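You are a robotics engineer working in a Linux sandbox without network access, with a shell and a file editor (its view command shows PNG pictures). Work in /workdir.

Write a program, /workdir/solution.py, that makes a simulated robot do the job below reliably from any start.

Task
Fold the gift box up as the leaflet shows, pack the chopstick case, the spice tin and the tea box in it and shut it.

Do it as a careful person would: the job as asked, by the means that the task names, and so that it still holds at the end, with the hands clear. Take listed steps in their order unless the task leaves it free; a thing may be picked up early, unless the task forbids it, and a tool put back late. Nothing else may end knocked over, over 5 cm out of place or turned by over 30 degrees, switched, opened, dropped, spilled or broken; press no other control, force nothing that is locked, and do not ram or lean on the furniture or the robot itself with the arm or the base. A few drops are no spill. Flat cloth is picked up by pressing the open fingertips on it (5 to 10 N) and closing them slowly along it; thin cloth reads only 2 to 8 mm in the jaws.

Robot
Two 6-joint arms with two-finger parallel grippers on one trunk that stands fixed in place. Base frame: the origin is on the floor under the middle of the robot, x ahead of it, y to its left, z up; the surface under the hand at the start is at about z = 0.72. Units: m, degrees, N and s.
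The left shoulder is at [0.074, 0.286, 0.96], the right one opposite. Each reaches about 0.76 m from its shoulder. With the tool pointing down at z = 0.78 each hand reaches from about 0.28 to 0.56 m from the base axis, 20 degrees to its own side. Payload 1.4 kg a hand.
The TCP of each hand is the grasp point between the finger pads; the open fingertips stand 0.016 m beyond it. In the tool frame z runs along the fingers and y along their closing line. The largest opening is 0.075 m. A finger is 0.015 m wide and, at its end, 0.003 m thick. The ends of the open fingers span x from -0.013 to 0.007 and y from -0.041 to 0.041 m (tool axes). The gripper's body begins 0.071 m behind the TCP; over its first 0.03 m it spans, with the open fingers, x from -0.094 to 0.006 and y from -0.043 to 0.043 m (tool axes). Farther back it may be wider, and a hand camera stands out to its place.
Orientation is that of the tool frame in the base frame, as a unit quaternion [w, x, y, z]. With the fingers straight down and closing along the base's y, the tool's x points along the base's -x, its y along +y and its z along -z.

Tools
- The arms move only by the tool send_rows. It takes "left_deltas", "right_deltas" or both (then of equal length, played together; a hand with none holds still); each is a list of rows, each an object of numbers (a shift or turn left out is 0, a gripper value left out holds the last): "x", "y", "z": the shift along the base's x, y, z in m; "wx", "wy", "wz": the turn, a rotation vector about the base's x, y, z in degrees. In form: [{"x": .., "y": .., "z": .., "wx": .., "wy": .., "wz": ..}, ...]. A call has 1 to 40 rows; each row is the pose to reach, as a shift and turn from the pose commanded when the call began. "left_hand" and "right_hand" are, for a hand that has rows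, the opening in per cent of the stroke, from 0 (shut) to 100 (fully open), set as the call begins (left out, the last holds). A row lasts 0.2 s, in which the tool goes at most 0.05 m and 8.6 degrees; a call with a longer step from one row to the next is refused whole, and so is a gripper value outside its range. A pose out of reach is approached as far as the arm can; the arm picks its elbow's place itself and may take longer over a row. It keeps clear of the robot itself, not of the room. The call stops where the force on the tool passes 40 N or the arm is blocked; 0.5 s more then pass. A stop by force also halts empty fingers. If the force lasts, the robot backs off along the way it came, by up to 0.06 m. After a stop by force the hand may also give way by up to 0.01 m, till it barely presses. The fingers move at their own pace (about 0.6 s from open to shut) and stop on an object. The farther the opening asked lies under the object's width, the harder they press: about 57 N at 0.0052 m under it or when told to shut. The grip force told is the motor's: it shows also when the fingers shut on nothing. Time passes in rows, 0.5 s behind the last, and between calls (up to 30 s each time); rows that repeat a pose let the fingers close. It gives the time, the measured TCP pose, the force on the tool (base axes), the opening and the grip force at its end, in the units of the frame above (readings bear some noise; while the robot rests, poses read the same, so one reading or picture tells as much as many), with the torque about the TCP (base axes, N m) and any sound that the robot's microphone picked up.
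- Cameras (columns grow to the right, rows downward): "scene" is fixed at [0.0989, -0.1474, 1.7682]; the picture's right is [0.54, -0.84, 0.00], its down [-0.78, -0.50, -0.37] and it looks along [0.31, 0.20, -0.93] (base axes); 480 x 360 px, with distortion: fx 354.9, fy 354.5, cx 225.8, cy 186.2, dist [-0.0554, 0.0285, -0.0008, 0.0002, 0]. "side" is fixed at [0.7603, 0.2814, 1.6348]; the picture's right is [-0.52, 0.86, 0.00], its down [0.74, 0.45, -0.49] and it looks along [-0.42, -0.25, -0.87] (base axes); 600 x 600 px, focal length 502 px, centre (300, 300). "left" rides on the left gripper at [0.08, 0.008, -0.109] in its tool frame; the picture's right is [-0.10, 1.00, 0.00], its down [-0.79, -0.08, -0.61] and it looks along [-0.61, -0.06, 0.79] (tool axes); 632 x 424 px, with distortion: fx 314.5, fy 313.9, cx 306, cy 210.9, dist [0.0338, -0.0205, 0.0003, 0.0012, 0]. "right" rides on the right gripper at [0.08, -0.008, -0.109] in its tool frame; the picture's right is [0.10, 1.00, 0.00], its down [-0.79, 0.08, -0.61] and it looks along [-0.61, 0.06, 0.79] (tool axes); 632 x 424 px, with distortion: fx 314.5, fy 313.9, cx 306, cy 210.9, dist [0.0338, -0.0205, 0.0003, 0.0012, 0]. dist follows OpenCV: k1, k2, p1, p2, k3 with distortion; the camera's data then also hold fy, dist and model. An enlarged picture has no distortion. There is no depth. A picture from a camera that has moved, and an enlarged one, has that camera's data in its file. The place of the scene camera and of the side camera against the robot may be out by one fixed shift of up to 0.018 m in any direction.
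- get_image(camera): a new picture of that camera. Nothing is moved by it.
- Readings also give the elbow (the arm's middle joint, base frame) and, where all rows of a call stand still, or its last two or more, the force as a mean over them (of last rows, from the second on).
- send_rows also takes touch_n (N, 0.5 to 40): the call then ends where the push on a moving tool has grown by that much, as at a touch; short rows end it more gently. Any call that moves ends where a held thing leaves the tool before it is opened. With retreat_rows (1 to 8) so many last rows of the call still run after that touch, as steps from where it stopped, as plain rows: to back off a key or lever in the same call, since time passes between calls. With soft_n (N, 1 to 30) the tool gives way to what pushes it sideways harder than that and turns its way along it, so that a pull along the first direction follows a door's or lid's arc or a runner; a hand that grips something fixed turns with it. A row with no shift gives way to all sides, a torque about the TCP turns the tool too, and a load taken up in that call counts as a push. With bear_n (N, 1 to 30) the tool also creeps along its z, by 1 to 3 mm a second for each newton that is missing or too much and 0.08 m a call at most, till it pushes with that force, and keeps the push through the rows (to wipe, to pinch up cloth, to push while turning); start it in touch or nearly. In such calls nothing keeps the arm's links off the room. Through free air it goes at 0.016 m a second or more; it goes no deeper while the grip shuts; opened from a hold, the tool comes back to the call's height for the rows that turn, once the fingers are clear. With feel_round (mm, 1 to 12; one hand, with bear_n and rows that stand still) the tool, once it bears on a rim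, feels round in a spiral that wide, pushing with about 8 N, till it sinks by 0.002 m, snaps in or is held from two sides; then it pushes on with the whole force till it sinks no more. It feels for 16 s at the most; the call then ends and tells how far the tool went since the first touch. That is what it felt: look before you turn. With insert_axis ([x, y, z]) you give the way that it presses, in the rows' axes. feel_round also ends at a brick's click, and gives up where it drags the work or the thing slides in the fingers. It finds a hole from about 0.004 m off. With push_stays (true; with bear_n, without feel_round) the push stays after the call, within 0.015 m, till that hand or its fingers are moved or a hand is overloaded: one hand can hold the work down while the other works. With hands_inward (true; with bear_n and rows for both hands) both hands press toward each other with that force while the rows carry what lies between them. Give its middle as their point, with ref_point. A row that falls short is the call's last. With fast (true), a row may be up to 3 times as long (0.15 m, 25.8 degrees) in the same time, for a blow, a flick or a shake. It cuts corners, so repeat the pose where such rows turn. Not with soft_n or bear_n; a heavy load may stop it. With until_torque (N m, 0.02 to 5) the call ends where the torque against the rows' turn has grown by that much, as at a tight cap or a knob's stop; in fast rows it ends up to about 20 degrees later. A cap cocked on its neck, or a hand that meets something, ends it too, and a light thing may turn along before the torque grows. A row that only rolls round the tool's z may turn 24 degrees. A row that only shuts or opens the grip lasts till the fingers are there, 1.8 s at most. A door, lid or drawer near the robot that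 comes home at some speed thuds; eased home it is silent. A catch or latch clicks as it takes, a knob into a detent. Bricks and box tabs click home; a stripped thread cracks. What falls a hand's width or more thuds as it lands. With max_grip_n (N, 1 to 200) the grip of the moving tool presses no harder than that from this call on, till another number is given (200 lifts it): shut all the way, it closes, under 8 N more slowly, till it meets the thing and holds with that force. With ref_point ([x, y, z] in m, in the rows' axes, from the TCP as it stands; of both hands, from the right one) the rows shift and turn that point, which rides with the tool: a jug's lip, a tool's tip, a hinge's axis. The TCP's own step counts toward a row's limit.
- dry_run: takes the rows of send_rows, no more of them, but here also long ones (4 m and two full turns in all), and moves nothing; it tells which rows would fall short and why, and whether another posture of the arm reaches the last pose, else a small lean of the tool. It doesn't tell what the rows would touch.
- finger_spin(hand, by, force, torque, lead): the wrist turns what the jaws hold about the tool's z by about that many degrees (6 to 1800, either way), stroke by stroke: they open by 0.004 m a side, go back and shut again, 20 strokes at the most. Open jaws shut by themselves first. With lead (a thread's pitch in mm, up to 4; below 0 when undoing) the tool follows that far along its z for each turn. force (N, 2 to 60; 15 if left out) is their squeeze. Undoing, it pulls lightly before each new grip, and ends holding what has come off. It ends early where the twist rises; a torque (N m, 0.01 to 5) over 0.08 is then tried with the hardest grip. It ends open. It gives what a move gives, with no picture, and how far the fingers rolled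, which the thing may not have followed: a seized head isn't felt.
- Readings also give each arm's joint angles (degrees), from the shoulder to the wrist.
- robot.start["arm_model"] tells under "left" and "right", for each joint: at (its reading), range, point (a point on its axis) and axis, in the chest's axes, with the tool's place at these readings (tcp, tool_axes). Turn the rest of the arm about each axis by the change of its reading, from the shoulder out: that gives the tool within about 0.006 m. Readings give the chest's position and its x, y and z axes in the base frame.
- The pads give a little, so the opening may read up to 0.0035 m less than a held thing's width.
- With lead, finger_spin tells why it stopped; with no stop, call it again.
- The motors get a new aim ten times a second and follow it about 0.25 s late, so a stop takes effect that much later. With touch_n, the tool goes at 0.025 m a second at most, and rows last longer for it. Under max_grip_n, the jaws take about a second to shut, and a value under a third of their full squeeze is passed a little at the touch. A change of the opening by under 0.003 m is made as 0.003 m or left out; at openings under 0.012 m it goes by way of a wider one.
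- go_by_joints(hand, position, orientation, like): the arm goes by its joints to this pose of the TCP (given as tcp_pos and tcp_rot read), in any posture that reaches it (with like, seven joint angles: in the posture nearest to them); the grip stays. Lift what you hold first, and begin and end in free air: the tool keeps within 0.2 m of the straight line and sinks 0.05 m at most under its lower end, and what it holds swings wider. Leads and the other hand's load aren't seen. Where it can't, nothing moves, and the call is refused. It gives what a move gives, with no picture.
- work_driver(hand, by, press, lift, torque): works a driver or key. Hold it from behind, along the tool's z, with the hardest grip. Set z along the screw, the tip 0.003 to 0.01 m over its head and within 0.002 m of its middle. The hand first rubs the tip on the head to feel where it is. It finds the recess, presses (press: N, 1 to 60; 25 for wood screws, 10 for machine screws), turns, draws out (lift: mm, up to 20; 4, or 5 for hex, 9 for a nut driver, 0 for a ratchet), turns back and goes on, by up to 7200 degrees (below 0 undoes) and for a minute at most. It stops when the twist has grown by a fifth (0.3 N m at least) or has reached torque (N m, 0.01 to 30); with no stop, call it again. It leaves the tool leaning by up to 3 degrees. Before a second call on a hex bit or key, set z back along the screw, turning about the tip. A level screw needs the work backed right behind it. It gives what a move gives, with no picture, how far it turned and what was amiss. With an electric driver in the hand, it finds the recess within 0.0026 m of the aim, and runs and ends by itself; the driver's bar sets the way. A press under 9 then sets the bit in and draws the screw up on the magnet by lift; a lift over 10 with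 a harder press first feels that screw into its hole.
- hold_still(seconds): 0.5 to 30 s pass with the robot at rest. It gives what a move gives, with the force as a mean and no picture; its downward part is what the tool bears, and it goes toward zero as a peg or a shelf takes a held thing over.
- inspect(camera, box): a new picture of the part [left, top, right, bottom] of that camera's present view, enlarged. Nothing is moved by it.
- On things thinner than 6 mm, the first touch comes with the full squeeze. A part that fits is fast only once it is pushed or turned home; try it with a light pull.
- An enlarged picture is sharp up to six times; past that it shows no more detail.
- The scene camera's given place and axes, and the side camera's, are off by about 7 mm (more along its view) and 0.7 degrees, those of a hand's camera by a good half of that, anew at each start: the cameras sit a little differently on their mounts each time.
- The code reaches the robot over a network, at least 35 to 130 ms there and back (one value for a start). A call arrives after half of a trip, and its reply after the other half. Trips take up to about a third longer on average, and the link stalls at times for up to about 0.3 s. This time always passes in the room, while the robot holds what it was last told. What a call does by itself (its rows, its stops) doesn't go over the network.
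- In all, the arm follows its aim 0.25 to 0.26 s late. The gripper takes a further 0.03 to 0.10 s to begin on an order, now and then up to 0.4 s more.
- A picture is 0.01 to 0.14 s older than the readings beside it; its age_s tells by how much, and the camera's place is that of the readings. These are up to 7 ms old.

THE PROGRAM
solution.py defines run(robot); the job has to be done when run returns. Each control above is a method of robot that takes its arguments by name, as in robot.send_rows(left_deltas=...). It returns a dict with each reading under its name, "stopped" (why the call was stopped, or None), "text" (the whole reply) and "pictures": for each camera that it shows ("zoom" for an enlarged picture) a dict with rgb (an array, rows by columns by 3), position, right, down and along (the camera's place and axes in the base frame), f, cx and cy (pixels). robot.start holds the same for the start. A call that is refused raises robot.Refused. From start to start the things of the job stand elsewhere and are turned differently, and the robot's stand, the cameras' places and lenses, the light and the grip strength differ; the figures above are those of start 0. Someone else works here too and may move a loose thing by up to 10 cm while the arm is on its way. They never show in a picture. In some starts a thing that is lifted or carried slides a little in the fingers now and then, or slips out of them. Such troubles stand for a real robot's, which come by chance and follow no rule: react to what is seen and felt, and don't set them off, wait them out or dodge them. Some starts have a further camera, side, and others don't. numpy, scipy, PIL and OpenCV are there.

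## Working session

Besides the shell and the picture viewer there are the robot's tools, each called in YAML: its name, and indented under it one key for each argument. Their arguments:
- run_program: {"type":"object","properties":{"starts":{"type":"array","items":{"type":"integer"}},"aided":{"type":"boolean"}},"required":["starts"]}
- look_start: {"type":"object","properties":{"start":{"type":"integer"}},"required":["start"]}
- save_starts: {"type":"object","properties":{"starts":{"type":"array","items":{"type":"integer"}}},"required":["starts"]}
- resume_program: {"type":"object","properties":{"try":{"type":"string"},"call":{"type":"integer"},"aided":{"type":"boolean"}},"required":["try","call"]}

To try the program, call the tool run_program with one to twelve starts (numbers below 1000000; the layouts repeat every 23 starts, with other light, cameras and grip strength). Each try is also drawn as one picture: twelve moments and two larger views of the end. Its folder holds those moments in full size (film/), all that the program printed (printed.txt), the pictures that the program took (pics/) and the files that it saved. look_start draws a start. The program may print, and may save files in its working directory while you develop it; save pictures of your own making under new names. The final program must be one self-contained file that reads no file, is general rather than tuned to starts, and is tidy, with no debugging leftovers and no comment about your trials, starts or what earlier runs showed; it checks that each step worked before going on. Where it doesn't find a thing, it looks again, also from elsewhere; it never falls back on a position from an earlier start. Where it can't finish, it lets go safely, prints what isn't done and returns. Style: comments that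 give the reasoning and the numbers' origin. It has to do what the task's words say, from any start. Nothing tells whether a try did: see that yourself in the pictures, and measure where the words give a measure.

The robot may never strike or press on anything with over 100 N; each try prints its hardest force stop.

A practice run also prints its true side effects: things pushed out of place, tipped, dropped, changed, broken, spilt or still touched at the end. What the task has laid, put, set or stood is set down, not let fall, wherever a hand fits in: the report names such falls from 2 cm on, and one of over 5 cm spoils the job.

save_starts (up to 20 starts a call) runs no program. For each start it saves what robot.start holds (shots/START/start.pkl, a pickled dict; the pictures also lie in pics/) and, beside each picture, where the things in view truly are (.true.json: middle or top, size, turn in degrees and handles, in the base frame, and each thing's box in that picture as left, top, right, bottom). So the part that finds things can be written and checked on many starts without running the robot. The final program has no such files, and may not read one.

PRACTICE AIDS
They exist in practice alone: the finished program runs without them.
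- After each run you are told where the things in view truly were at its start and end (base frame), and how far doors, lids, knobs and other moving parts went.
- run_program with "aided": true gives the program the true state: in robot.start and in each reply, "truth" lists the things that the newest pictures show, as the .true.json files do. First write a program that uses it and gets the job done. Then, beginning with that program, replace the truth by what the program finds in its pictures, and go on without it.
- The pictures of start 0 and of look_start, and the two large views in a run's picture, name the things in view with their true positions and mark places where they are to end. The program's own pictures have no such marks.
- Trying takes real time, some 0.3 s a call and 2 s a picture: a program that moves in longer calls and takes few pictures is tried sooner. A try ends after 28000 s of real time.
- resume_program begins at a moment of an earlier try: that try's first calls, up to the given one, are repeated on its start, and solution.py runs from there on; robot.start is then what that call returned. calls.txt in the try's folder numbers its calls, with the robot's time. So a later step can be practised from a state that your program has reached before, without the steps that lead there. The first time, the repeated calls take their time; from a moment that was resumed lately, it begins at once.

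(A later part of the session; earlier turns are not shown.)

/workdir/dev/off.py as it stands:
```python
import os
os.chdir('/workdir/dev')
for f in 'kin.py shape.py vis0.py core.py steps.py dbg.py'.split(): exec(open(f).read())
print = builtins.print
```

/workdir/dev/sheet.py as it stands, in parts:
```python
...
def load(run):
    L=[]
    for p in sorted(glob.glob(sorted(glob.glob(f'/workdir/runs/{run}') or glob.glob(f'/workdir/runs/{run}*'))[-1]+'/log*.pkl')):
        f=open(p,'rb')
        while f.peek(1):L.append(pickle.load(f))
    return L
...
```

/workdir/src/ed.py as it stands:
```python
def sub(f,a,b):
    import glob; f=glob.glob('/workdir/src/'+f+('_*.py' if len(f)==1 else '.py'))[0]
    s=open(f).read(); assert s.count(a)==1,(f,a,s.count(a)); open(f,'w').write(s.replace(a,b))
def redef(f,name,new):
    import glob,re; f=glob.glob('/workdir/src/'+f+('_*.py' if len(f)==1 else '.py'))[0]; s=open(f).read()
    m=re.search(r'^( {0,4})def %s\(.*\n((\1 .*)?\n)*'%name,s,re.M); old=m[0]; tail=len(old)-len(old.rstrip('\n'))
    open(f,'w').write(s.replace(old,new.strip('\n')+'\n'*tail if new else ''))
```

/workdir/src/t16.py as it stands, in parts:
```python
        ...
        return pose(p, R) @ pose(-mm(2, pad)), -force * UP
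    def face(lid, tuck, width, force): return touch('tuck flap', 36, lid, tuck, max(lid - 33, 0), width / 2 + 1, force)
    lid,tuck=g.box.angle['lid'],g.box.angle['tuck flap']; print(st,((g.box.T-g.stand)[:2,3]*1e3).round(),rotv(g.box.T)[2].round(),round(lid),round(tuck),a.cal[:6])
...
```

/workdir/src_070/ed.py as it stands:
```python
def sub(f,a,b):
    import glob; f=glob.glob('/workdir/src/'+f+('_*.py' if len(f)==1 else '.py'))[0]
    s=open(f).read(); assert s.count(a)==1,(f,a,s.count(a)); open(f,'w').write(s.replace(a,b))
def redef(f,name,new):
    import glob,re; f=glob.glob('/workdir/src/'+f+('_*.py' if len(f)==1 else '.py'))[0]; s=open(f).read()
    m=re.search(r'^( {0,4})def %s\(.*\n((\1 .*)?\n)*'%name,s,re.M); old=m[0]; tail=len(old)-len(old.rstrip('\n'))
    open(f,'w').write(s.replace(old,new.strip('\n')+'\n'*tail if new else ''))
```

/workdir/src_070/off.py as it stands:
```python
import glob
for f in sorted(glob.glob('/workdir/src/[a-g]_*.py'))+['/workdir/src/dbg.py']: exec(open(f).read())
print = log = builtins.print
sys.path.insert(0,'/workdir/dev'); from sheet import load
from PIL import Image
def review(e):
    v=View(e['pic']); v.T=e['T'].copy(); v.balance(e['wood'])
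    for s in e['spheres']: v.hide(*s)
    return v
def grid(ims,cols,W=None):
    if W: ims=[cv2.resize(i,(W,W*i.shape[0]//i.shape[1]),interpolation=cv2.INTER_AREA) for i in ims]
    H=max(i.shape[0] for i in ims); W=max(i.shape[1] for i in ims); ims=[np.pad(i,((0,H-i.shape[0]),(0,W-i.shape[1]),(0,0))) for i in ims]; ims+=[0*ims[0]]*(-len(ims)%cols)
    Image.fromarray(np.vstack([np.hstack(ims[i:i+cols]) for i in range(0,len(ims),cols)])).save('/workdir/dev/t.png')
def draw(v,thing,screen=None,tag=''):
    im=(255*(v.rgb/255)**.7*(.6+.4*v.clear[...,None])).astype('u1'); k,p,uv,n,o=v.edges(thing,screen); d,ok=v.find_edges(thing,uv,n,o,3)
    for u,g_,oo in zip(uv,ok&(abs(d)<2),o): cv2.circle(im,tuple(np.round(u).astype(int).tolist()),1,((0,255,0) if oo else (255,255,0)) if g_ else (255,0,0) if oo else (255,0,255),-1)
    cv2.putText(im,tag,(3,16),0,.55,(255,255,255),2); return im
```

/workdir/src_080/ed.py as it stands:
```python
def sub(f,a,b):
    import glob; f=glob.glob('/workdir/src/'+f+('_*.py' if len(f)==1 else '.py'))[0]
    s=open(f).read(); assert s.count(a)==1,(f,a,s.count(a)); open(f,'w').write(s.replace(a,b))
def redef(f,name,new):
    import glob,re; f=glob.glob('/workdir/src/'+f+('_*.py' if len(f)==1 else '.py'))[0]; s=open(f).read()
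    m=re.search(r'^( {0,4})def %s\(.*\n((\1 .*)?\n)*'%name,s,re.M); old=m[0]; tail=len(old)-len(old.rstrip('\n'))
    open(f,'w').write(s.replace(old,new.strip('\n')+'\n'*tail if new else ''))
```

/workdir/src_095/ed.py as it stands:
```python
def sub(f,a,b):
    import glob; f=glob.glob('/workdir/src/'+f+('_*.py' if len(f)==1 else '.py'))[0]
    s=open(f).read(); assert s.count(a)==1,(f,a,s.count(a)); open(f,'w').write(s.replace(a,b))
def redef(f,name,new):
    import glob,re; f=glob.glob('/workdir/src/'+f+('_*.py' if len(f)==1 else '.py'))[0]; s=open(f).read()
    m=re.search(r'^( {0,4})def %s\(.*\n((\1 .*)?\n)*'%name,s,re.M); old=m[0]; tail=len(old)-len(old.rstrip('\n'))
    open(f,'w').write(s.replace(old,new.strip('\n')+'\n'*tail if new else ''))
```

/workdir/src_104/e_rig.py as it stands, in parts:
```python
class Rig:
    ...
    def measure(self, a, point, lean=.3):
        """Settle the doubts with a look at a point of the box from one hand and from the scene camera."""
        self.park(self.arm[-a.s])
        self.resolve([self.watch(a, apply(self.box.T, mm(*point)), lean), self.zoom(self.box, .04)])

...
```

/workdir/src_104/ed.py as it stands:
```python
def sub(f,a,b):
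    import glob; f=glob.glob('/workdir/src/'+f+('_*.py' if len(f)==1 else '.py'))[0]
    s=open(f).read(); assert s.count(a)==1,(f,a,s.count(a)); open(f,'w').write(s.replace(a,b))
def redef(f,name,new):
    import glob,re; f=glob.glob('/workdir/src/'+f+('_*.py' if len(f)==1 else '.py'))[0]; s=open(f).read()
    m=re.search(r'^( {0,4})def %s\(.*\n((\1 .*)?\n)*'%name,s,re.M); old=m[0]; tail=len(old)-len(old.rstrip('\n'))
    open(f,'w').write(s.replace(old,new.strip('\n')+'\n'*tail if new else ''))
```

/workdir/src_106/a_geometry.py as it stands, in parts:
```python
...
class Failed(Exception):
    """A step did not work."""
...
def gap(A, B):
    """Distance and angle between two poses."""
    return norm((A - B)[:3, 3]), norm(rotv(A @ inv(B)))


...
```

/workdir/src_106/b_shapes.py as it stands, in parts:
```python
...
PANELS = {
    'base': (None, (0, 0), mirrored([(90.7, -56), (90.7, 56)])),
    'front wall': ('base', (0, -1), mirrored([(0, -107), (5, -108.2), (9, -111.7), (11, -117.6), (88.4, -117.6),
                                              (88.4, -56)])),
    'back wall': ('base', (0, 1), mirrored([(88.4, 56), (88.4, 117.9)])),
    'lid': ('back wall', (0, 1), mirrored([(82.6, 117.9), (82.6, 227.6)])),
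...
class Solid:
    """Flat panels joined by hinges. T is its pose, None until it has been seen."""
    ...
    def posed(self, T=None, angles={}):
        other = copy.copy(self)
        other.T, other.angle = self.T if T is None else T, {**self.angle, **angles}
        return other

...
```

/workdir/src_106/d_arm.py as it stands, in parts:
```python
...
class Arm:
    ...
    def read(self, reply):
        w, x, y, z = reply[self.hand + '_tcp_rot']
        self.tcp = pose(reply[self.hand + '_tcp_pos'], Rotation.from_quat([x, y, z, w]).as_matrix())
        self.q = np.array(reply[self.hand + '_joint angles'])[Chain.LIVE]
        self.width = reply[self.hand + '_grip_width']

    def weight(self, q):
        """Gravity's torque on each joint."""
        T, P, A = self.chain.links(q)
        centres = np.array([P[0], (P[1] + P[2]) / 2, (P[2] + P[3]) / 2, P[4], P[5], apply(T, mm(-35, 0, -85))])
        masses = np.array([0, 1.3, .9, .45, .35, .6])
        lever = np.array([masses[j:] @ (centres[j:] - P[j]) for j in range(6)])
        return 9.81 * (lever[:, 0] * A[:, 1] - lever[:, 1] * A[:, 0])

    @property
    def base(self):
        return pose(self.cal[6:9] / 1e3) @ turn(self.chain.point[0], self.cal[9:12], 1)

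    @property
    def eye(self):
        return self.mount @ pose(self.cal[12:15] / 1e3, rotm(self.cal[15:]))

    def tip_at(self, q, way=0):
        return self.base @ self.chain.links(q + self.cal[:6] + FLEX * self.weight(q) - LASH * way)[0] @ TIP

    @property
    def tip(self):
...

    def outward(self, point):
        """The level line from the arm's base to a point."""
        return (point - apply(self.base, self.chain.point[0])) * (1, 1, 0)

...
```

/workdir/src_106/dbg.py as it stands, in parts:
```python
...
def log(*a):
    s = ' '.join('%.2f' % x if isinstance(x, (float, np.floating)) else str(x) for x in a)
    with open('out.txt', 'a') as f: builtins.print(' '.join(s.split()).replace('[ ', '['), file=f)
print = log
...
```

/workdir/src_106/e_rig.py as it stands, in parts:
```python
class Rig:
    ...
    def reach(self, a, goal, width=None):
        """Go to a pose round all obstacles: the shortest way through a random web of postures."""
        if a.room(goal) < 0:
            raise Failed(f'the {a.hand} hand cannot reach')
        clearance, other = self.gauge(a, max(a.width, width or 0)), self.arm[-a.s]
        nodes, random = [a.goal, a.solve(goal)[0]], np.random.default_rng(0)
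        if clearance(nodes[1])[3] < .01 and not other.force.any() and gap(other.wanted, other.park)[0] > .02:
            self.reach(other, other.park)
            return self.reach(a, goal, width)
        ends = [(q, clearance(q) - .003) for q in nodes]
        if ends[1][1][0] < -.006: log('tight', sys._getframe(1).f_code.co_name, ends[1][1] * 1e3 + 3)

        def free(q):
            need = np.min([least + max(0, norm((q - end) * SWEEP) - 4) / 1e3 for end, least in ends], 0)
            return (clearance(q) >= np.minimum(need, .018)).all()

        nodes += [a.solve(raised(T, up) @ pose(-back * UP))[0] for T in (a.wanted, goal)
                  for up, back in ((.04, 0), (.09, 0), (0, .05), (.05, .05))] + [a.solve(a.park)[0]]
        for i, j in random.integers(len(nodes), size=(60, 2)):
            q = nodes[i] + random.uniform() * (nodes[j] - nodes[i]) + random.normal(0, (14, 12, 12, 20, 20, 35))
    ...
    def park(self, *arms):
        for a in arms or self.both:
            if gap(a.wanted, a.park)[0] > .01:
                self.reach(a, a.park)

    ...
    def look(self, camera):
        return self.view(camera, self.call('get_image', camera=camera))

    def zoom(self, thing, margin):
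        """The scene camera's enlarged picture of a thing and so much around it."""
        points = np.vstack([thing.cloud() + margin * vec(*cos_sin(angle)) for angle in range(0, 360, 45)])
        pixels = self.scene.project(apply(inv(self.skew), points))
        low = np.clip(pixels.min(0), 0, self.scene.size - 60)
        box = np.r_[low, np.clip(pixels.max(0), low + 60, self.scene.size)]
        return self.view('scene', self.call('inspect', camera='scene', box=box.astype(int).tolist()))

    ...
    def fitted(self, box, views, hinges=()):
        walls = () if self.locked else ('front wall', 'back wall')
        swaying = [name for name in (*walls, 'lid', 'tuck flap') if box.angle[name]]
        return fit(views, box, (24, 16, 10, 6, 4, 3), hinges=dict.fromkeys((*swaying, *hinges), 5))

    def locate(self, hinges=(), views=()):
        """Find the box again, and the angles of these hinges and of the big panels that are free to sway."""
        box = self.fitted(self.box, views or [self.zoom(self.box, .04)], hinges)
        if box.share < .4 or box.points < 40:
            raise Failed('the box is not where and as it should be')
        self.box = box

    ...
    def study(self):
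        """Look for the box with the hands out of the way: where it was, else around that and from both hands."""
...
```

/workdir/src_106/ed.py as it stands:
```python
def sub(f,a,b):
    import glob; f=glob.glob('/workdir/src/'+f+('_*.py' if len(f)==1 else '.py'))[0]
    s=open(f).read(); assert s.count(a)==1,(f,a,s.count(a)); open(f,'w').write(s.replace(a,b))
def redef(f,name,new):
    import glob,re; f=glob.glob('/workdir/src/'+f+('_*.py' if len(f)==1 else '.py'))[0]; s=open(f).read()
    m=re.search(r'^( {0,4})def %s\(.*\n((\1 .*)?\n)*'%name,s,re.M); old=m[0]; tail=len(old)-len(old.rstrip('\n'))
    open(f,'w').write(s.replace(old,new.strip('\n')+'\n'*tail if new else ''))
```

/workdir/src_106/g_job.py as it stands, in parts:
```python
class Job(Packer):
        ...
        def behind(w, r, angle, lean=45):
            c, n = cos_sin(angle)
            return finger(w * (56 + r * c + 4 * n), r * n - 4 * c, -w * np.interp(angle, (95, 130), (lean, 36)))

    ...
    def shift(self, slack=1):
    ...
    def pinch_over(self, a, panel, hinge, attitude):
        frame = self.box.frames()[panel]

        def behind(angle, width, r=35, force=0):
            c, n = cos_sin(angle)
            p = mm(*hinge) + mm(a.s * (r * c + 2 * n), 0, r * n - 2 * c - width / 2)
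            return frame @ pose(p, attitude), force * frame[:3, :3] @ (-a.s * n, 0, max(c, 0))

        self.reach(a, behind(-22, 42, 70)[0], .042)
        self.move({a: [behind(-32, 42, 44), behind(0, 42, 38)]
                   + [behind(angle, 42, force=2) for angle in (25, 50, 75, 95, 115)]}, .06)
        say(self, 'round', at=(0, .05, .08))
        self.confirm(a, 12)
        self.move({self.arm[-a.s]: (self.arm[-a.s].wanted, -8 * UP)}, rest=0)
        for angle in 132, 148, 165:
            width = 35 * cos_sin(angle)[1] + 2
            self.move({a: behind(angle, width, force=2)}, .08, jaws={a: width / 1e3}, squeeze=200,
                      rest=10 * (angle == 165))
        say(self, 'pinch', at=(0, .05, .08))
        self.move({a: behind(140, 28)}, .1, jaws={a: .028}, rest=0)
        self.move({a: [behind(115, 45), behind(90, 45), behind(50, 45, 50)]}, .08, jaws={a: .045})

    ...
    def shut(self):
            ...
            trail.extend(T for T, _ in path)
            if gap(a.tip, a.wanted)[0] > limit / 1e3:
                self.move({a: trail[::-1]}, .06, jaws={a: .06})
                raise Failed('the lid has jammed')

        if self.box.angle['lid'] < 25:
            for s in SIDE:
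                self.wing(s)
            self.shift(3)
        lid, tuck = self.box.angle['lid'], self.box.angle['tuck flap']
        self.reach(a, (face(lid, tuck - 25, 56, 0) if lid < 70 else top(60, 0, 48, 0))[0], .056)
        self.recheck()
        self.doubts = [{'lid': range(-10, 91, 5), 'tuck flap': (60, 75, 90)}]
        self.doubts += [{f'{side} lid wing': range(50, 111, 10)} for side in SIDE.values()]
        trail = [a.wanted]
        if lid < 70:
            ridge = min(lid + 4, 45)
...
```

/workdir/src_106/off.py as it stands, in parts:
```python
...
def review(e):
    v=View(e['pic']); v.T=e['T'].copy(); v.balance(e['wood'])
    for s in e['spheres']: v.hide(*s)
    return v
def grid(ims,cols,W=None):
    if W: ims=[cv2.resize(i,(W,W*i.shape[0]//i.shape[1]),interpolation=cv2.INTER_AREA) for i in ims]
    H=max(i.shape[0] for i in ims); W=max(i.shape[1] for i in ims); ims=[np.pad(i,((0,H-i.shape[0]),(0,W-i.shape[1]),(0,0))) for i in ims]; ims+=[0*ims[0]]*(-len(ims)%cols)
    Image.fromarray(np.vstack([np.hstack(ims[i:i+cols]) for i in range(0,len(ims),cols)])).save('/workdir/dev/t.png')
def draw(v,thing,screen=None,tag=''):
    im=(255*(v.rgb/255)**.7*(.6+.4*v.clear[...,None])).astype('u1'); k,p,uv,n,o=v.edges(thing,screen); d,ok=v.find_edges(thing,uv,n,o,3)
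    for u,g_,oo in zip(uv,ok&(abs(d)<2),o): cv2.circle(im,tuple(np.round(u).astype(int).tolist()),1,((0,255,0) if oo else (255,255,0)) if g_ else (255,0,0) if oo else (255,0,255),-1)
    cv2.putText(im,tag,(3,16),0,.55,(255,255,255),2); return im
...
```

```bash
cd /workdir; for f in runs/106_*/out.txt; do awk -v f=${f#*start} '/CHECKPOINT/{c=$2} / locate /{ if ($3<130 || $4<.55) printf "%s:%s:%d/%.2f%s%s%s ", substr(f,1,3), c, $3, $4, $6, $7, $8}' $f; done; echo; cat > src/t15.py <<'E'
exec(open('/workdir/src/off.py').read())
ims=[]
for run,ns in (('106_start104',(527,)),):
    E=[e for e in load(run) if e['n'] in ns and 'T' in e]
    for e in E:
        v=review(e); b=Solid('gift box',PANELS,1.6,0.).posed(*e['box']); ims.append(draw(v,b,None,str(e['n'])))
ims+=[e['pic']['rgb'] for e in load('106_start104') if e['tag']=='STOP']
grid(ims,2,500)
E
python3 src/t15.py
```

```text
100:ears:149/0.53[-16.10.5-0.1] 100:tuck:62/0.75[0.7-1.1-1.1] 101:pack:124/0.63[0.2-0.3-0.2] 101:tuck:124/0.88[-0.1-0.60.1] 102:wings:128/0.74[-0.92.5-0.5] 103:tuck:120/0.72[-0.10.60.2] 104:side:121/0.69[-1.1-1.2-0.7] 104:tuck:133/0.54[-0.-0.90.1] 104:tuck:133/0.54[0.5-0.80.1] 68/:ears:69/0.42[-6.-4.7-0.8] 68/:side:139/0.49[16.7-0.3-0.4] 
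```

View /workdir/dev/t.png

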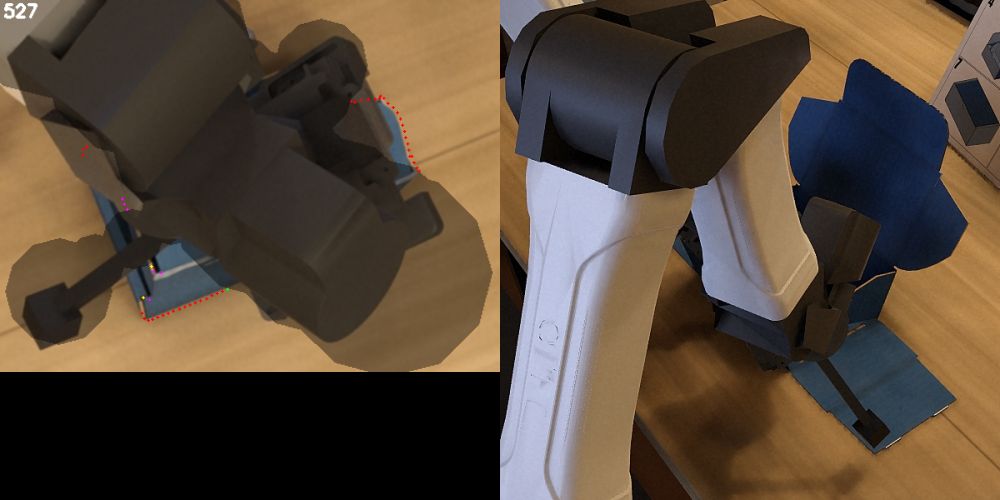

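```bash
cd /workdir; PRE='
@wrap(Rig,"play")
def _(g,inner,rows,o):
    try: inner(g,rows,o)
    finally:
        if sys._getframe(3).f_code.co_name in ("pinch_over","hold","back_ear"): say(g,"p",0)
' SHOW=force ONCE=1 src/mk 106_start104/walls/ears
```

```text
(no output)
```

resume_program:
  try: "106_start104"
  call: 170
  aided: true

```text
start 104: the program ran to its end; ended at 606 s after 89 calls; force stops 0; side effects: none; picture: runs/107_start104/film.png
truly, at the start (base frame, m): gift box middle [0.37, -0.077, 0.721], turned -56.0 degrees; chopstick case middle [0.542, 0.229, 0.728], turned 83.0 degrees; gift box inside top [0.374, -0.075, 0.722], turned -56.0 degrees; spice tin middle [0.322, -0.391, 0.729], turned -104.0 degrees; tea box middle [0.43, -0.335, 0.729], turned -4.0 degrees; gift box left outer wall middle [0.302, 0.024, 0.721], turned to -0.0 degrees (shut 90.0, open 0.0); gift box left wall top middle [0.283, 0.052, 0.721], turned to 0.0 degrees (shut 90.0, open 0.0); gift box left front ear middle [0.236, -0.031, 0.721], turned to -0.0 degrees (shut 90.0, open 0.0); gift box right front ear middle [0.363, -0.219, 0.721], turned to -0.0 degrees (shut 90.0, open 0.0); gift box left inner wall middle [0.265, 0.079, 0.721], turned to 0.0 degrees (shut 90.0, open 0.0); gift box left back ear middle [0.377, 0.065, 0.721], turned to 0.0 degrees (shut 90.0, open 0.0); gift box front wall middle [0.299, -0.126, 0.721], turned to 0.0 degrees (shut 90.0, open 0.0); gift box right outer wall middle [0.439, -0.178, 0.721], turned to -0.0 degrees (shut 90.0, open 0.0); gift box right wall top middle [0.457, -0.206, 0.721], turned to 0.0 degrees (shut 90.0, open 0.0); gift box right inner wall middle [0.476, -0.233, 0.721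], turned to 0.0 degrees (shut 90.0, open 0.0); gift box back wall middle [0.442, -0.028, 0.721], turned to -0.0 degrees (shut 90.0, open 0.0)
truly, at the end (base frame, m): gift box middle [0.422, 0.003, 0.721], turned -89.0 degrees; chopstick case middle [0.547, 0.369, 0.728], turned 180.0 degrees; gift box inside top [0.426, 0.003, 0.722], turned -89.0 degrees; spice tin middle [0.322, -0.391, 0.729], turned -104.0 degrees; tea box middle [0.421, -0.371, 0.729], turned -1.0 degrees; gift box right inner wall middle [0.423, -0.185, 0.721], turned to -0.0 degrees (shut 90.0, open 0.0); gift box left inner wall middle [0.42, 0.191, 0.721], turned to -0.0 degrees (shut 90.0, open 0.0); gift box right wall top middle [0.423, -0.152, 0.721], turned to 0.0 degrees (shut 90.0, open 0.0); gift box left wall top middle [0.42, 0.158, 0.721], turned to -0.0 degrees (shut 90.0, open 0.0)
truly, parts that move: gift box left outer wall turns from 90 (shut) to 0 (open) degrees: -0 at the start, -0 to 0.1 on the way, 0 at the end; gift box left wall top turns from 90 (shut) to 0 (open) degrees: 0 at the start, 0 to 0 on the way, -0 at the end; gift box left front ear turns from 90 (shut) to 0 (open) degrees: -0 at the start, -18.6 to 170 on the way, 85.1 at the end; gift box right front ear turns from 90 (shut) to 0 (open) degrees: -0 at the start, -18.6 to 168.8 on the way, 93.7 at the end; gift box left inner wall turns from 90 (shut) to 0 (open) degrees: 0 at the start, 0 to 0 on the way, -0 at the end; gift box left back ear turns from 90 (shut) to 0 (open) degrees: 0 at the start, -4.2 to 154.5 on the way, 86.8 at the end; gift box front wall turns from 90 (shut) to 0 (open) degrees: 0 at the start, 0 to 148.9 on the way, 75.9 at the end; gift box right outer wall turns from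 90 (shut) to 0 (open) degrees: -0 at the start, -0 to 0.2 on the way, 0 at the end
```

```bash
cd /workdir; W=200 src/l locate | cut -c1-190
```

```text
== 107_start104
#178 shifted right 8 R [-47 12 43] e[0 0 1] w2 f[1 -1 -3] q[40 38 100 40 89 103]
#190 shifted right 11 R [-6 -51 42] e[1 2 0] w2 f[3 -5 1] q[48 46 86 46 89 -43]
#200 p R [34 23 0] e[-1 -4 -4] w54 f[3 -7 26] q[41 44 108 -2 111 35]
#203 p L [-101 33 33] e[-3 0 -2] f[-1 5 -3] q[14 37 126 -18 43 -62] R [34 23 0] e[-2 -4 -4] w54 f[2 -6 25] q[41 44 108 -1 111 35]
#203 half L [-101 33 33] e[-3 0 -2] f[-1 5 -3] q[14 37 126 -18 43 -62] R [34 23 0] e[-2 -4 -4] w54 f[2 -6 25] q[41 44 108 -1 111 35]
#204 p L [-57 45 18] e[0 -2 -1] f[-3 -3 4] q[24 40 126 -34 60 -40] R [34 23 0] e[-1 -5 -4] w54 f[3 -7 26] q[41 44 108 -1 111 35]
#204 ear L [-57 45 18] e[0 -2 -1] f[-3 -3 4] q[24 40 126 -34 60 -40] R [34 23 0] e[-1 -5 -4] w54 f[3 -7 26] q[41 44 108 -1 111 35]
#205 p L [-170 31 42] e[-2 3 -1] f[2 -5 2] q[0 38 117 11 33 -91] R [34 24 0] e[-1 -4 -4] w54 f[3 -5 27] q[41 44 108 -1 111 35]
#207 p L [-170 29 42] e[-2 1 -1] f[2 -4 2] q[0 38 117 12 33 -92] R [37 -17 0] e[2 -5 -4] w54 f[4 -3 25] q[45 39 117 -4 114 40]
#210 p L [-70 -49 37] e[5 1 4] w42 f[-2 1 3] q[22 29 140 -26 44 -61] R [38 -19 -1] e[2 -6 -5] w54 f[2 -3 27] q[45 39 117 -4 114 40]
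#210 round L [-70 -49 37] e[5 1 4] w42 f[-2 1 3] q[22 29 140 -26 44 -61] R [38 -19 -1] e[2 -6 -5] w54 f[2 -3 27] q[45 39 117 -4 114 40]
#211 p L [-70 -49 37] e[5 1 4] w42 f[-1 1 2] q[22 29 140 -26 44 -61] R [37 -13 3] e[2 0 0] w54 f[2 -2 16] q[45 39 117 -5 114 40]
#212 p L [-62 -48 36] e[4 1 3] w28 f[-3 -2 2] q[24 30 139 -26 45 -59] R [37 -13 3] e[2 0 0] w54 f[1 -3 16] q[45 39 117 -5 114 40]
#213 p L [-58 -52 34] e[2 0 1] w21 f[-2 2 2] q[25 30 140 -28 46 -57] R [37 -13 3] e[2 0 -1] w54 f[1 -1 12] q[45 39 117 -5 115 40]
#214 p L [-55 -56 33] e[1 1 0] w11 f[-1 2 3] q[26 30 141 -30 47 -56] R [37 -12 4] e[2 1 0] w54 f[1 -1 12] q[45 39 117 -5 115 40]
#214 pinch L [-55 -56 33] e[1 1 0] w11 f[-1 2 3] q[26 30 141 -30 47 -56] R [37 -12 4] e[2 1 0] w54 f[1 -1 12] q[45 39 117 -5 115 40]
#215 p L [-64 -47 34] e[-1 5 1] w28 f[0 -1 -3] q[23 30 140 -28 46 -58] R [37 -13 3] e[2 0 -1] w54 f[1 -1 14] q[45 39 117 -5 115 40]
#216 p L [-124 -45 35] e[-2 3 1] w45 f[1 0 -3] q[12 28 140 -14 40 -74] R [37 -13 3] e[2 0 -1] w54 f[1 0 12] q[45 39 117 -5 115 40]
#232 p L [-35 22 -1] e[0 -6 -5] w54 f[-2 -8 25] q[41 44 109 -3 111 33]
#235 p L [-34 23 -1] e[0 -5 -5] w54 f[-3 -8 25] q[41 44 109 -3 111 32] R [103 42 36] e[5 3 -2] f[1 5 -3] q[13 37 124 -18 44 -58]
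#235 half L [-34 23 -1] e[0 -5 -5] w54 f[-3 -8 25] q[41 44 109 -3 111 32] R [103 42 36] e[5 3 -2] f[1 5 -3] q[13 37 124 -18 44 -58]
#236 p L [-34 23 -1] e[0 -5 -5] w54 f[-3 -7 26] q[41 44 109 -3 111 32] R [58 50 21] e[1 -1 0] f[3 -3 4] q[24 40 125 -32 61 -36]
#236 ear L [-34 23 -1] e[0 -5 -5] w54 f[-3 -7 26] q[41 44 109 -3 111 32] R [58 50 21] e[1 -1 0] f[3 -3 4] q[24 40 125 -32 61 -36]
#237 p L [-33 23 -1] e[0 -6 -5] w54 f[-3 -7 26] q[41 44 109 -3 111 32] R [169 35 48] e[0 -1 2] f[-2 -5 3] q[0 37 118 11 33 -86]
#239 p L [-37 -20 -1] e[-1 -8 -5] w54 f[-2 -3 27] q[46 39 118 -7 113 37] R [169 36 48] e[1 0 2] f[-3 -5 3] q[0 38 117 12 33 -87]
#242 p L [-38 -21 -2] e[-2 -8 -6] w54 f[-1 -4 27] q[46 39 118 -7 114 37] R [72 -47 36] e[-4 3 3] w42 f[2 -2 3] q[22 30 139 -25 44 -57]
#242 round L [-38 -21 -2] e[-2 -8 -6] w54 f[-1 -4 27] q[46 39 118 -7 114 37] R [72 -47 36] e[-4 3 3] w42 f[2 -2 3] q[22 30 139 -25 44 -57]
#243 p L [-36 -16 2] e[0 -2 -1] w54 f[-3 -5 16] q[46 39 118 -8 114 37] R [72 -47 36] e[-4 3 3] w42 f[2 -2 2] q[22 30 139 -25 44 -57]
#244 p L [-36 -15 3] e[0 -2 -1] w54 f[-2 -2 13] q[46 39 118 -8 114 37] R [65 -48 34] e[-2 1 1] w28 f[3 -2 4] q[23 31 138 -26 45 -55]
#245 p L [-36 -14 3] e[0 0 -1] w54 f[-1 -2 13] q[46 39 118 -8 114 37] R [61 -50 33] e[1 1 0] w18 f[1 1 3] q[24 31 139 -28 46 -54]
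#246 p L [-36 -13 3] e[0 0 -1] w54 f[-1 -1 12] q[46 39 118 -8 115 37] R [57 -55 30] e[2 2 -2] w10 f[1 2 2] q[25 31 140 -29 47 -52]
#246 pinch L [-36 -13 3] e[0 0 -1] w54 f[-1 -1 12] q[46 39 118 -8 115 37] R [57 -55 30] e[2 2 -2] w10 f[1 2 2] q[25 31 140 -29 47 -52]
#247 p L [-36 -13 3] e[0 0 -1] w54 f[0 -2 13] q[46 39 118 -8 115 37] R [64 -49 32] e[1 3 -1] w28 f[-1 -1 -4] q[23 31 139 -27 46 -54]
#248 p L [-36 -13 3] e[0 0 -1] w54 f[0 -4 12] q[46 39 118 -8 115 37] R [122 -43 35] e[0 4 2] w45 f[-2 -2 -4] q[12 28 140 -14 40 -69]
CHECKPOINT ears 259 t=606 01:04:25
```

```bash
cd /workdir; python3 - <<'E'
exec(open('src/ed.py').read())
sub('e',"        if ends[1][1][0] < -.006: log('tight', sys._getframe(1).f_code.co_name, ends[1][1] * 1e3 + 3)\n","        if ends[1][1][0] < -.012:\n            raise Failed(f'something is in the way of the {a.hand} hand')\n")
sub('e',"""hinges)
        if box.share < .4 or box.points < 40:""","""hinges)
        if box.points < 100 and not views:
            views = [self.zoom(self.box, .04)] + [self.look(a.hand) for a in self.both if not a.parked]
            box = max(box, self.fitted(self.box, views), key=lambda box: box.points * (box.share >= .4))
        if box.share < .4 or box.points < 40:""")
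sub('e',"gap(other.wanted, other.park)[0] > .02:","not other.parked:")
sub('e',"            if gap(a.wanted, a.park)[0] > .01:","            if not a.parked:")
sub('g',"if gap(a.wanted, a.park)[0] > .01:","if not a.parked:")
sub('d',"    def outward(self, point):","""    @property
    def parked(self):
        return gap(self.wanted, self.park)[0] < .01

    def outward(self, point):""")
sub('g',"behind(-22, 42, 70)[0], .042)","behind(-22, 52, 70)[0], .052)")
sub('g',"[behind(-32, 42, 44), behind(0, 42, 38)]","[behind(-32, 52, 44), behind(0, 52, 38)]")
sub('g',"behind(angle, 42, force=2)","behind(angle, 52, force=2)")
sub('g',"max(lid - 33, 0), width","max(lid - 33, (100 - tuck) / 6, 0), width")
sub('g',"self.shift(3)","self.shift(3 if self.box.angle['lid'] > 0 else 1)")
E
src/mk 106_start104/pack/shut 106_start68/tuck/shut 106_start105/pack/wings
```

```text
(no output)
```

resume_program:
  try: "106_start104"
  call: 420
  aided: true

```text
start 104: the program ran to its end; ended at 1181 s after 97 calls; force stops 1, the hardest at 40 N; side effects: none; picture: runs/108_start104/film.png
truly, at the start (base frame, m): gift box middle [0.37, -0.077, 0.721], turned -56.0 degrees; chopstick case middle [0.542, 0.229, 0.728], turned 83.0 degrees; gift box inside top [0.374, -0.075, 0.722], turned -56.0 degrees; spice tin middle [0.322, -0.391, 0.729], turned -104.0 degrees; tea box middle [0.43, -0.335, 0.729], turned -4.0 degrees; gift box left outer wall middle [0.302, 0.024, 0.721], turned to -0.0 degrees (shut 90.0, open 0.0); gift box left wall top middle [0.283, 0.052, 0.721], turned to 0.0 degrees (shut 90.0, open 0.0); gift box left front ear middle [0.236, -0.031, 0.721], turned to -0.0 degrees (shut 90.0, open 0.0); gift box right front ear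 middle [0.363, -0.219, 0.721], turned to -0.0 degrees (shut 90.0, open 0.0); gift box left inner wall middle [0.265, 0.079, 0.721], turned to 0.0 degrees (shut 90.0, open 0.0); gift box left back ear middle [0.377, 0.065, 0.721], turned to 0.0 degrees (shut 90.0, open 0.0); gift box front wall middle [0.299, -0.126, 0.721], turned to 0.0 degrees (shut 90.0, open 0.0); gift box right outer wall middle [0.439, -0.178, 0.721], turned to -0.0 degrees (shut 90.0, open 0.0); gift box right wall top middle [0.457, -0.206, 0.721], turned to 0.0 degrees (shut 90.0, open 0.0); gift box right inner wall middle [0.476, -0.233, 0.721], turned to 0.0 degrees (shut 90.0, open 0.0); gift box back wall middle [0.442, -0.028, 0.721], turned to -0.0 degrees (shut 90.0, open 0.0)
truly, at the end (base frame, m): gift box middle [0.432, 0.003, 0.721], turned -90.0 degrees; chopstick case middle [0.438, 0.003, 0.748], turned 89.0 degrees; spice tin middle [0.433, 0.033, 0.731], turned 0.0 degrees
truly, parts that move: gift box left outer wall turns from 90 (shut) to 0 (open) degrees: -0 at the start, -0 to 90.4 on the way, 89.6 at the end; gift box left wall top turns from 90 (shut) to 0 (open) degrees: 0 at the start, 0 to 103.7 on the way, 88.6 at the end; gift box left front ear turns from 90 (shut) to 0 (open) degrees: -0 at the start, -7.1 to 166.7 on the way, 89.5 at the end; gift box right front ear turns from 90 (shut) to 0 (open) degrees: -0 at the start, -7.1 to 164.7 on the way, 89.5 at the end; gift box left inner wall turns from 90 (shut) to 0 (open) degrees: 0 at the start, 0 to 102.9 on the way, 91.5 at the end; gift box left back ear turns from 90 (shut) to 0 (open) degrees: 0 at the start, -1 to 157.2 on the way, 89.5 at the end; gift box front wall turns from 90 (shut)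 to 0 (open) degrees: 0 at the start, 0 to 89.9 on the way, 89.4 at the end; gift box right outer wall turns from 90 (shut) to 0 (open) degrees: -0 at the start, -0 to 90.4 on the way, 89.6 at the end
```

```bash
cd /workdir; src/l
```

```text
== 108_start104
#422 locate 173 0.81 err [0.3 -0.6 0. ]
#429 round L [-48 42 198] e[0 -3 -7] w2 R [66 46 124] e[-4 -4 1] w51
#433 pinch L [-48 42 198] e[0 -2 -7] R [50 50 123] e[0 -1 0] w11
#448 locate 502 0.82 err [-0. 0.7 0.1] rlw 92
#450 locate 198 0.81 err [0.2 -0.2 -0.3]
#457 round L [-66 41 119] e[4 -9 -4] w52 R [50 47 201] e[2 4 -3] w1
#461 pinch L [-50 53 118] e[-1 2 -5] w11 R [50 46 200] e[2 2 -4] w1
#476 locate 475 0.78 err [0.3 -0.1 0.2] llw 93
CHECKPOINT wings 476 t=1061 01:19:26
#478 locate 167 0.65 err [0.5 -0.7 -0.3]
#483 twist 16 R [47 47 173] e[-1 -3 -1]
#495 locate 541 0.81 err [0.8 -0.8 -0.4] lid -6 tf 55
CHECKPOINT tuck 495 t=1118 01:20:33
#499 locate 87 0.64 err [0.4 -0.5 -0.5]
#500 close R [-2 51 164] e[0 -3 2] w56
#501 close R [-2 45 159] e[0 -4 -2] w47
#502 close R [-1 12 142] e[0 6 6] w38
#503 close R [-1 -16 118] e[1 -4 0] w38
#504 close R [0 -33 81] e[2 -5 -3] w38
#505 close R [-3 -30 85] e[-2 5 0] w38
#506 close R [3 -40 63] e[4 3 1] w48
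#517 locate 243 0.68 err [0.5 -0.3 -0.6] lid 90 tf 90 llw 93 rlw 81
CHECKPOINT shut 517 t=1180 01:21:54
```

```bash
cd /workdir; for f in runs/10[46]_*/out.txt runs/09[56]_*/out.txt; do echo -n "${f:5:3}_${f#*start}" | sed 's/.out.txt/: /'; grep -E "^slide" $f | awk '{printf "%s/%.1f ", $4, $3}' | tr -d '['; grep -c "held thing left" $f; done | cut -c1-150 | head -40
```

```text
104_30: 0./1.0 -5.1/0.9 -4.2/0.8 2.3/1.0 -4.7/0.7 0
104_37: 0
104_44: 0.7/1.0 3.7/1.0 3.3/0.8 4.2/1.0 2.8/0.8 0
104_46: 2./0.9 -6./1.0 5.2/0.4 -3.2/1.0 -1.8/0.7 0
104_48: 3.3/0.9 -2.4/0.8 -3.1/0.6 0
104_52: 1.5/1.0 -2./0.0 -10.7/0.3 -3.2/0.6 2.9/0.7 3.7/0.8 0
104_55: -2.5/0.9 -3.9/1.0 3.6/0.5 2.4/0.4 0.4/0.8 0
104_59: 0
104_61: -1.1/0.9 1.4/0.7 3.3/1.0 0.5/0.8 0
104_68: -1.9/1.0 -2./0.9 0.5/0.8 -4.1/0.7 1.9/1.0 -0.6/0.8 0
104_77: -5.3/0.9 -0.8/0.5 -1.4/1.0 -8.5/0.8 0
104_85: -3.3/1.0 -1.9/1.0 -4.3/0.8 -4.2/1.0 -4.2/0.8 2
106_100: -6.3/1.0 -6./0.8 -1.9/0.9 -8.6/0.7 0
106_101: -4.3/0.9 -4.1/0.7 -4.1/0.7 -3.7/0.7 -1.2/0.8 0
106_102: 2.6/1.0 0.3/0.7 -0.3/0.8 2.2/0.8 3.4/1.0 -4.7/0.7 0
106_103: -3.5/0.8 2.5/1.0 1.4/0.7 -4.7/0.6 2.3/0.7 1.9/0.8 0
106_104: 5.3/1.0 -3.8/1.0 -2.3/0.4 2.1/0.8 -5.8/0.6 0
106_105: -1.9/1.0 2./0.0 -2./0.0 3./0.7 2./0.8 -2.7/0.8 0
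106_37: -1.7/0.6 -5.9/0.6 0.2/1.0 3.1/0.7 0
106_48: 4.1/0.9 -3.1/0.8 -0.8/0.9 0.7/0.8 0
106_55: -3.9/0.9 -1.8/1.0 -1.5/0.7 -2.8/0.9 -1.3/0.8 0
106_59: -1.7/1.0 -2.4/1.0 0.6/0.9 0.1/0.7 -0.2/0.8 -1.7/0.9 2
106_68: -2./1.0 -1.2/0.9 2.2/1.0 -5./0.8 1.5/1.0 -1.5/0.8 0
106_85: -3.3/1.0 0.5/0.6 -1.3/0.7 -6.8/1.0 -5.3/0.8 0
095_31: 13.6/0.3 11.9/0.3 -1.4/0.7 0
096_25: 0
096_28: -0.2/0.8 -9./0.8 -6./0.8 5.9/0.9 -0.5/0.7 0
096_29: 2.7/1.0 -2.6/0.8 0.9/1.0 2
096_32: -2.5/0.9 0.2/0.7 1
096_34: 0.2/1.0 2.9/0.9 -1.9/1.0 0.8/0.7 3.9/0.9 0.4/0.8 0
096_36: -1.5/1.0 -5.8/0.9 2.7/0.6 2
096_38: 1.1/1.0 0
096_40: 1.7/1.0 -4.7/1.0 2.5/1.0 0.8/0.6 1.3/0.6 -2.1/0.8 0
096_42: 2.9/0.9 -6.6/1.0 5.9/0.8 3.2/0.8 1./0.7 0
096_45: -3.9/1.0 -1.7/0.7 3.8/0.8 7.5/0.3 0
096_54: -5.2/0.9 2
096_62: -4.9/1.0 1.3/0.7 0
```

```bash
cd /workdir; grep -B2 -A2 "held thing" runs/106_start59/out.txt | cut -c1-160; grep -h "packed" runs/106_*/out.txt | tr -d '[]' | awk '{printf "(%d %d) ", $2,$3; if (NR%3==0) print ""}'; grep -h "^width" runs/106_*/out.txt | awk '{printf "%.0f ", $2}'
```

```text
width 43.70
#101 taken R [-185 219 30] e[0 -2 1] w39
!102 stopped in row 1 (right hand): the held thing left the tool; the commanded pose is now the measured one
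edges: stopped in row 1 (right hand): the held thing left the tool; the commanded pose is now the measured one
#108 locate 364 0.91 err [0. 0. -0.]
#109 spot chopstick case 0.68 82 0.95 [-1. -0. -0.]
(-29 2) (29 3) (0 6) 
(-31 3) (31 0) (-1 5) 
(-29 -2) (31 0) (0 8) 
(-28 0) (30 0) (0 4) 
(-28 5) (30 0) (0 6) 
(-30 0) (29 0) (-1 5) 
(-29 0) (31 4) (0 6) 
(-29 0) (33 -2) (0 5) 
(-27 2) (31 0) (-1 5) 
(-30 0) (31 2) (0 6) 
(-29 -2) (30 0) (0 11) 
(-32 -1) (32 -3) (1 8) 
44 44 45 28 44 45 44 45 28 44 45 28 44 45 28 45 28 44 44 45 28 45 27 44 45 28 28 45 44 44 45 28 44 45 28 28 28 44 45 28 44 45 44 45 28 28 45 44 44 44 45 28 28 44 45 44 45 28 45 28 44 45 28 
```

```bash
cd /workdir; sed -n '/^#9[0-9] /,/^#13[0-9]/p' runs/106_start59/out.txt | cut -c1-150; grep -B1 -A1 "held thing" runs/096_start{29,32,36,54}/out.txt | cut -c1-150
```

```text
#90 spot chopstick case 0.68 82 0.95 [-1. -0. -0.]
#91 spot spice tin 0.76 45 0.69 [3. 0. 1.]
#92 spot tea box 0.81 61 0.85 [0. 1. 0.]
#95 spot spice tin 0.71 58 0.66 [-1. -0. 0.]
width 43.70
#101 taken R [-185 219 30] e[0 -2 1] w39
!102 stopped in row 1 (right hand): the held thing left the tool; the commanded pose is now the measured one
edges: stopped in row 1 (right hand): the held thing left the tool; the commanded pose is now the measured one
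#108 locate 364 0.91 err [0. 0. -0.]
#109 spot chopstick case 0.68 82 0.95 [-1. -0. -0.]
#111 spot spice tin 0.78 50 0.77 [-0. -0. -0.]
#112 spot tea box 0.81 65 0.90 [0. 1. 0.]
#115 spot spice tin 0.77 60 0.68 [-1. -1. -0.]
width 43.50
#121 taken R [-180 211 30] e[1 -3 2] w44
slide 31 0.89 [0.6 0.2 -2.1] [-0. 0.5 -0.2]
#123 over R [-394 231 26] e[0 5 -2] w44
#126 put R [-394 226 4] e[-1 -1 1] w52
#129 spot chopstick case 0.68 82 0.95 [-1. -0. -0.]
#130 spot spice tin 0.78 46 0.72 [0. 1. -0.]
runs/096_start29/out.txt-#380 open L [-84 -12 50] e[-5 -9 -9] w42 R [90 11 6] e[2 -2 -2] w6
runs/096_start29/out.txt:!386 stopped in row 3 (left hand): the held thing left the tool; the commanded pose is now the measured one
runs/096_start29/out.txt-#386 in L [-63 6 49] e[17 9 10] w36
--
runs/096_start29/out.txt-side: the tabs have not clicked
runs/096_start29/out.txt:!442 stopped in row 12 (left hand): the held thing left the tool; the commanded pose is now the measured one
runs/096_start29/out.txt-#449 locate 57 0.10 err [306.3 464.9 1.3] low 90/90 lwt 90/61 liw 90/119
--
runs/096_start32/out.txt-side: the tabs have not clicked
runs/096_start32/out.txt:!305 stopped in row 2 (right hand): the held thing left the tool; the commanded pose is now the measured one
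runs/096_start32/out.txt-!311 the right upper arm leant on something, up to 8 N
--
runs/096_start36/out.txt-#340 open L [-88 9 5] e[1 -2 -2] w1 R [82 -13 51] e[2 -10 -8] w42
runs/096_start36/out.txt:!346 stopped in row 3 (right hand): the held thing left the tool; the commanded pose is now the measured one
runs/096_start36/out.txt-#346 in R [63 7 50] e[-16 10 11] w34
--
runs/096_start36/out.txt-#387 open L [-89 9 4] e[0 -3 -3] R [82 -14 49] e[3 -10 -10] w42
runs/096_start36/out.txt:!393 stopped in row 3 (right hand): the held thing left the tool; the commanded pose is now the measured one
runs/096_start36/out.txt-#393 in R [76 -6 36] e[-3 -3 -2] w35
--
runs/096_start54/out.txt-#349 open L [-82 -11 52] e[-3 -8 -7] w42 R [91 10 7] e[1 -2 -1] w5
runs/096_start54/out.txt:!355 stopped in row 3 (left hand): the held thing left the tool; the commanded pose is now the measured one
runs/096_start54/out.txt-#355 in L [-64 6 49] e[16 9 10] w36
--
runs/096_start54/out.txt-#391 open L [-81 -13 49] e[-2 -10 -10] w42 R [90 10 6] e[0 -3 -1] w5
runs/096_start54/out.txt:!393 stopped in row 2 (left hand): the held thing left the tool; the commanded pose is now the measured one
runs/096_start54/out.txt-#398 in L [-78 -8 35] e[1 -5 -4] w35
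```

```bash
cd /workdir; python3 -c "
import json
for t in json.load(open('shots/4/pics/000_scene.true.json'))['things']:
    if 'inside' in t['name'] or t['name'] in ('gift box','chopstick case') or 'leaf' in t['name']: print(t)
"; ls dev | head -50 | tr '\n' ' '
```

```text
{'name': 'gift box', 'centre': [0.332, 0.069, 0.721], 'size': [0.181, 0.112, 0.002], 'yaw': -90.0, 'tilt': 0, 'foot_top_z': [0.72, 0.722], 'box': [183, 171, 247, 246]}
{'name': 'chopstick case', 'centre': [0.431, 0.337, 0.728], 'size': [0.13, 0.028, 0.017], 'yaw': 170.0, 'tilt': 0, 'foot_top_z': [0.72, 0.737]}
{'name': 'gift box inside', 'top': [0.336, 0.069, 0.722], 'size': [0.142, 0.086], 'yaw': -90.0}
a2.py a3.py a4.py a5.py a6.py a7.py a8.py a9.py b build.sh cal.pkl core.py dbg.py e1.py e2.py e3.py e4.py e5.py e6.py e7.py e8.py f geom0.py hand0.py inbox2.pkl kin.py l last leaf.png leaf2.png mot0.py off.py ov0.png ov1.png overview.py rect0.py shape.py sheet.py steps.py steps_067.py vis0.py 
```

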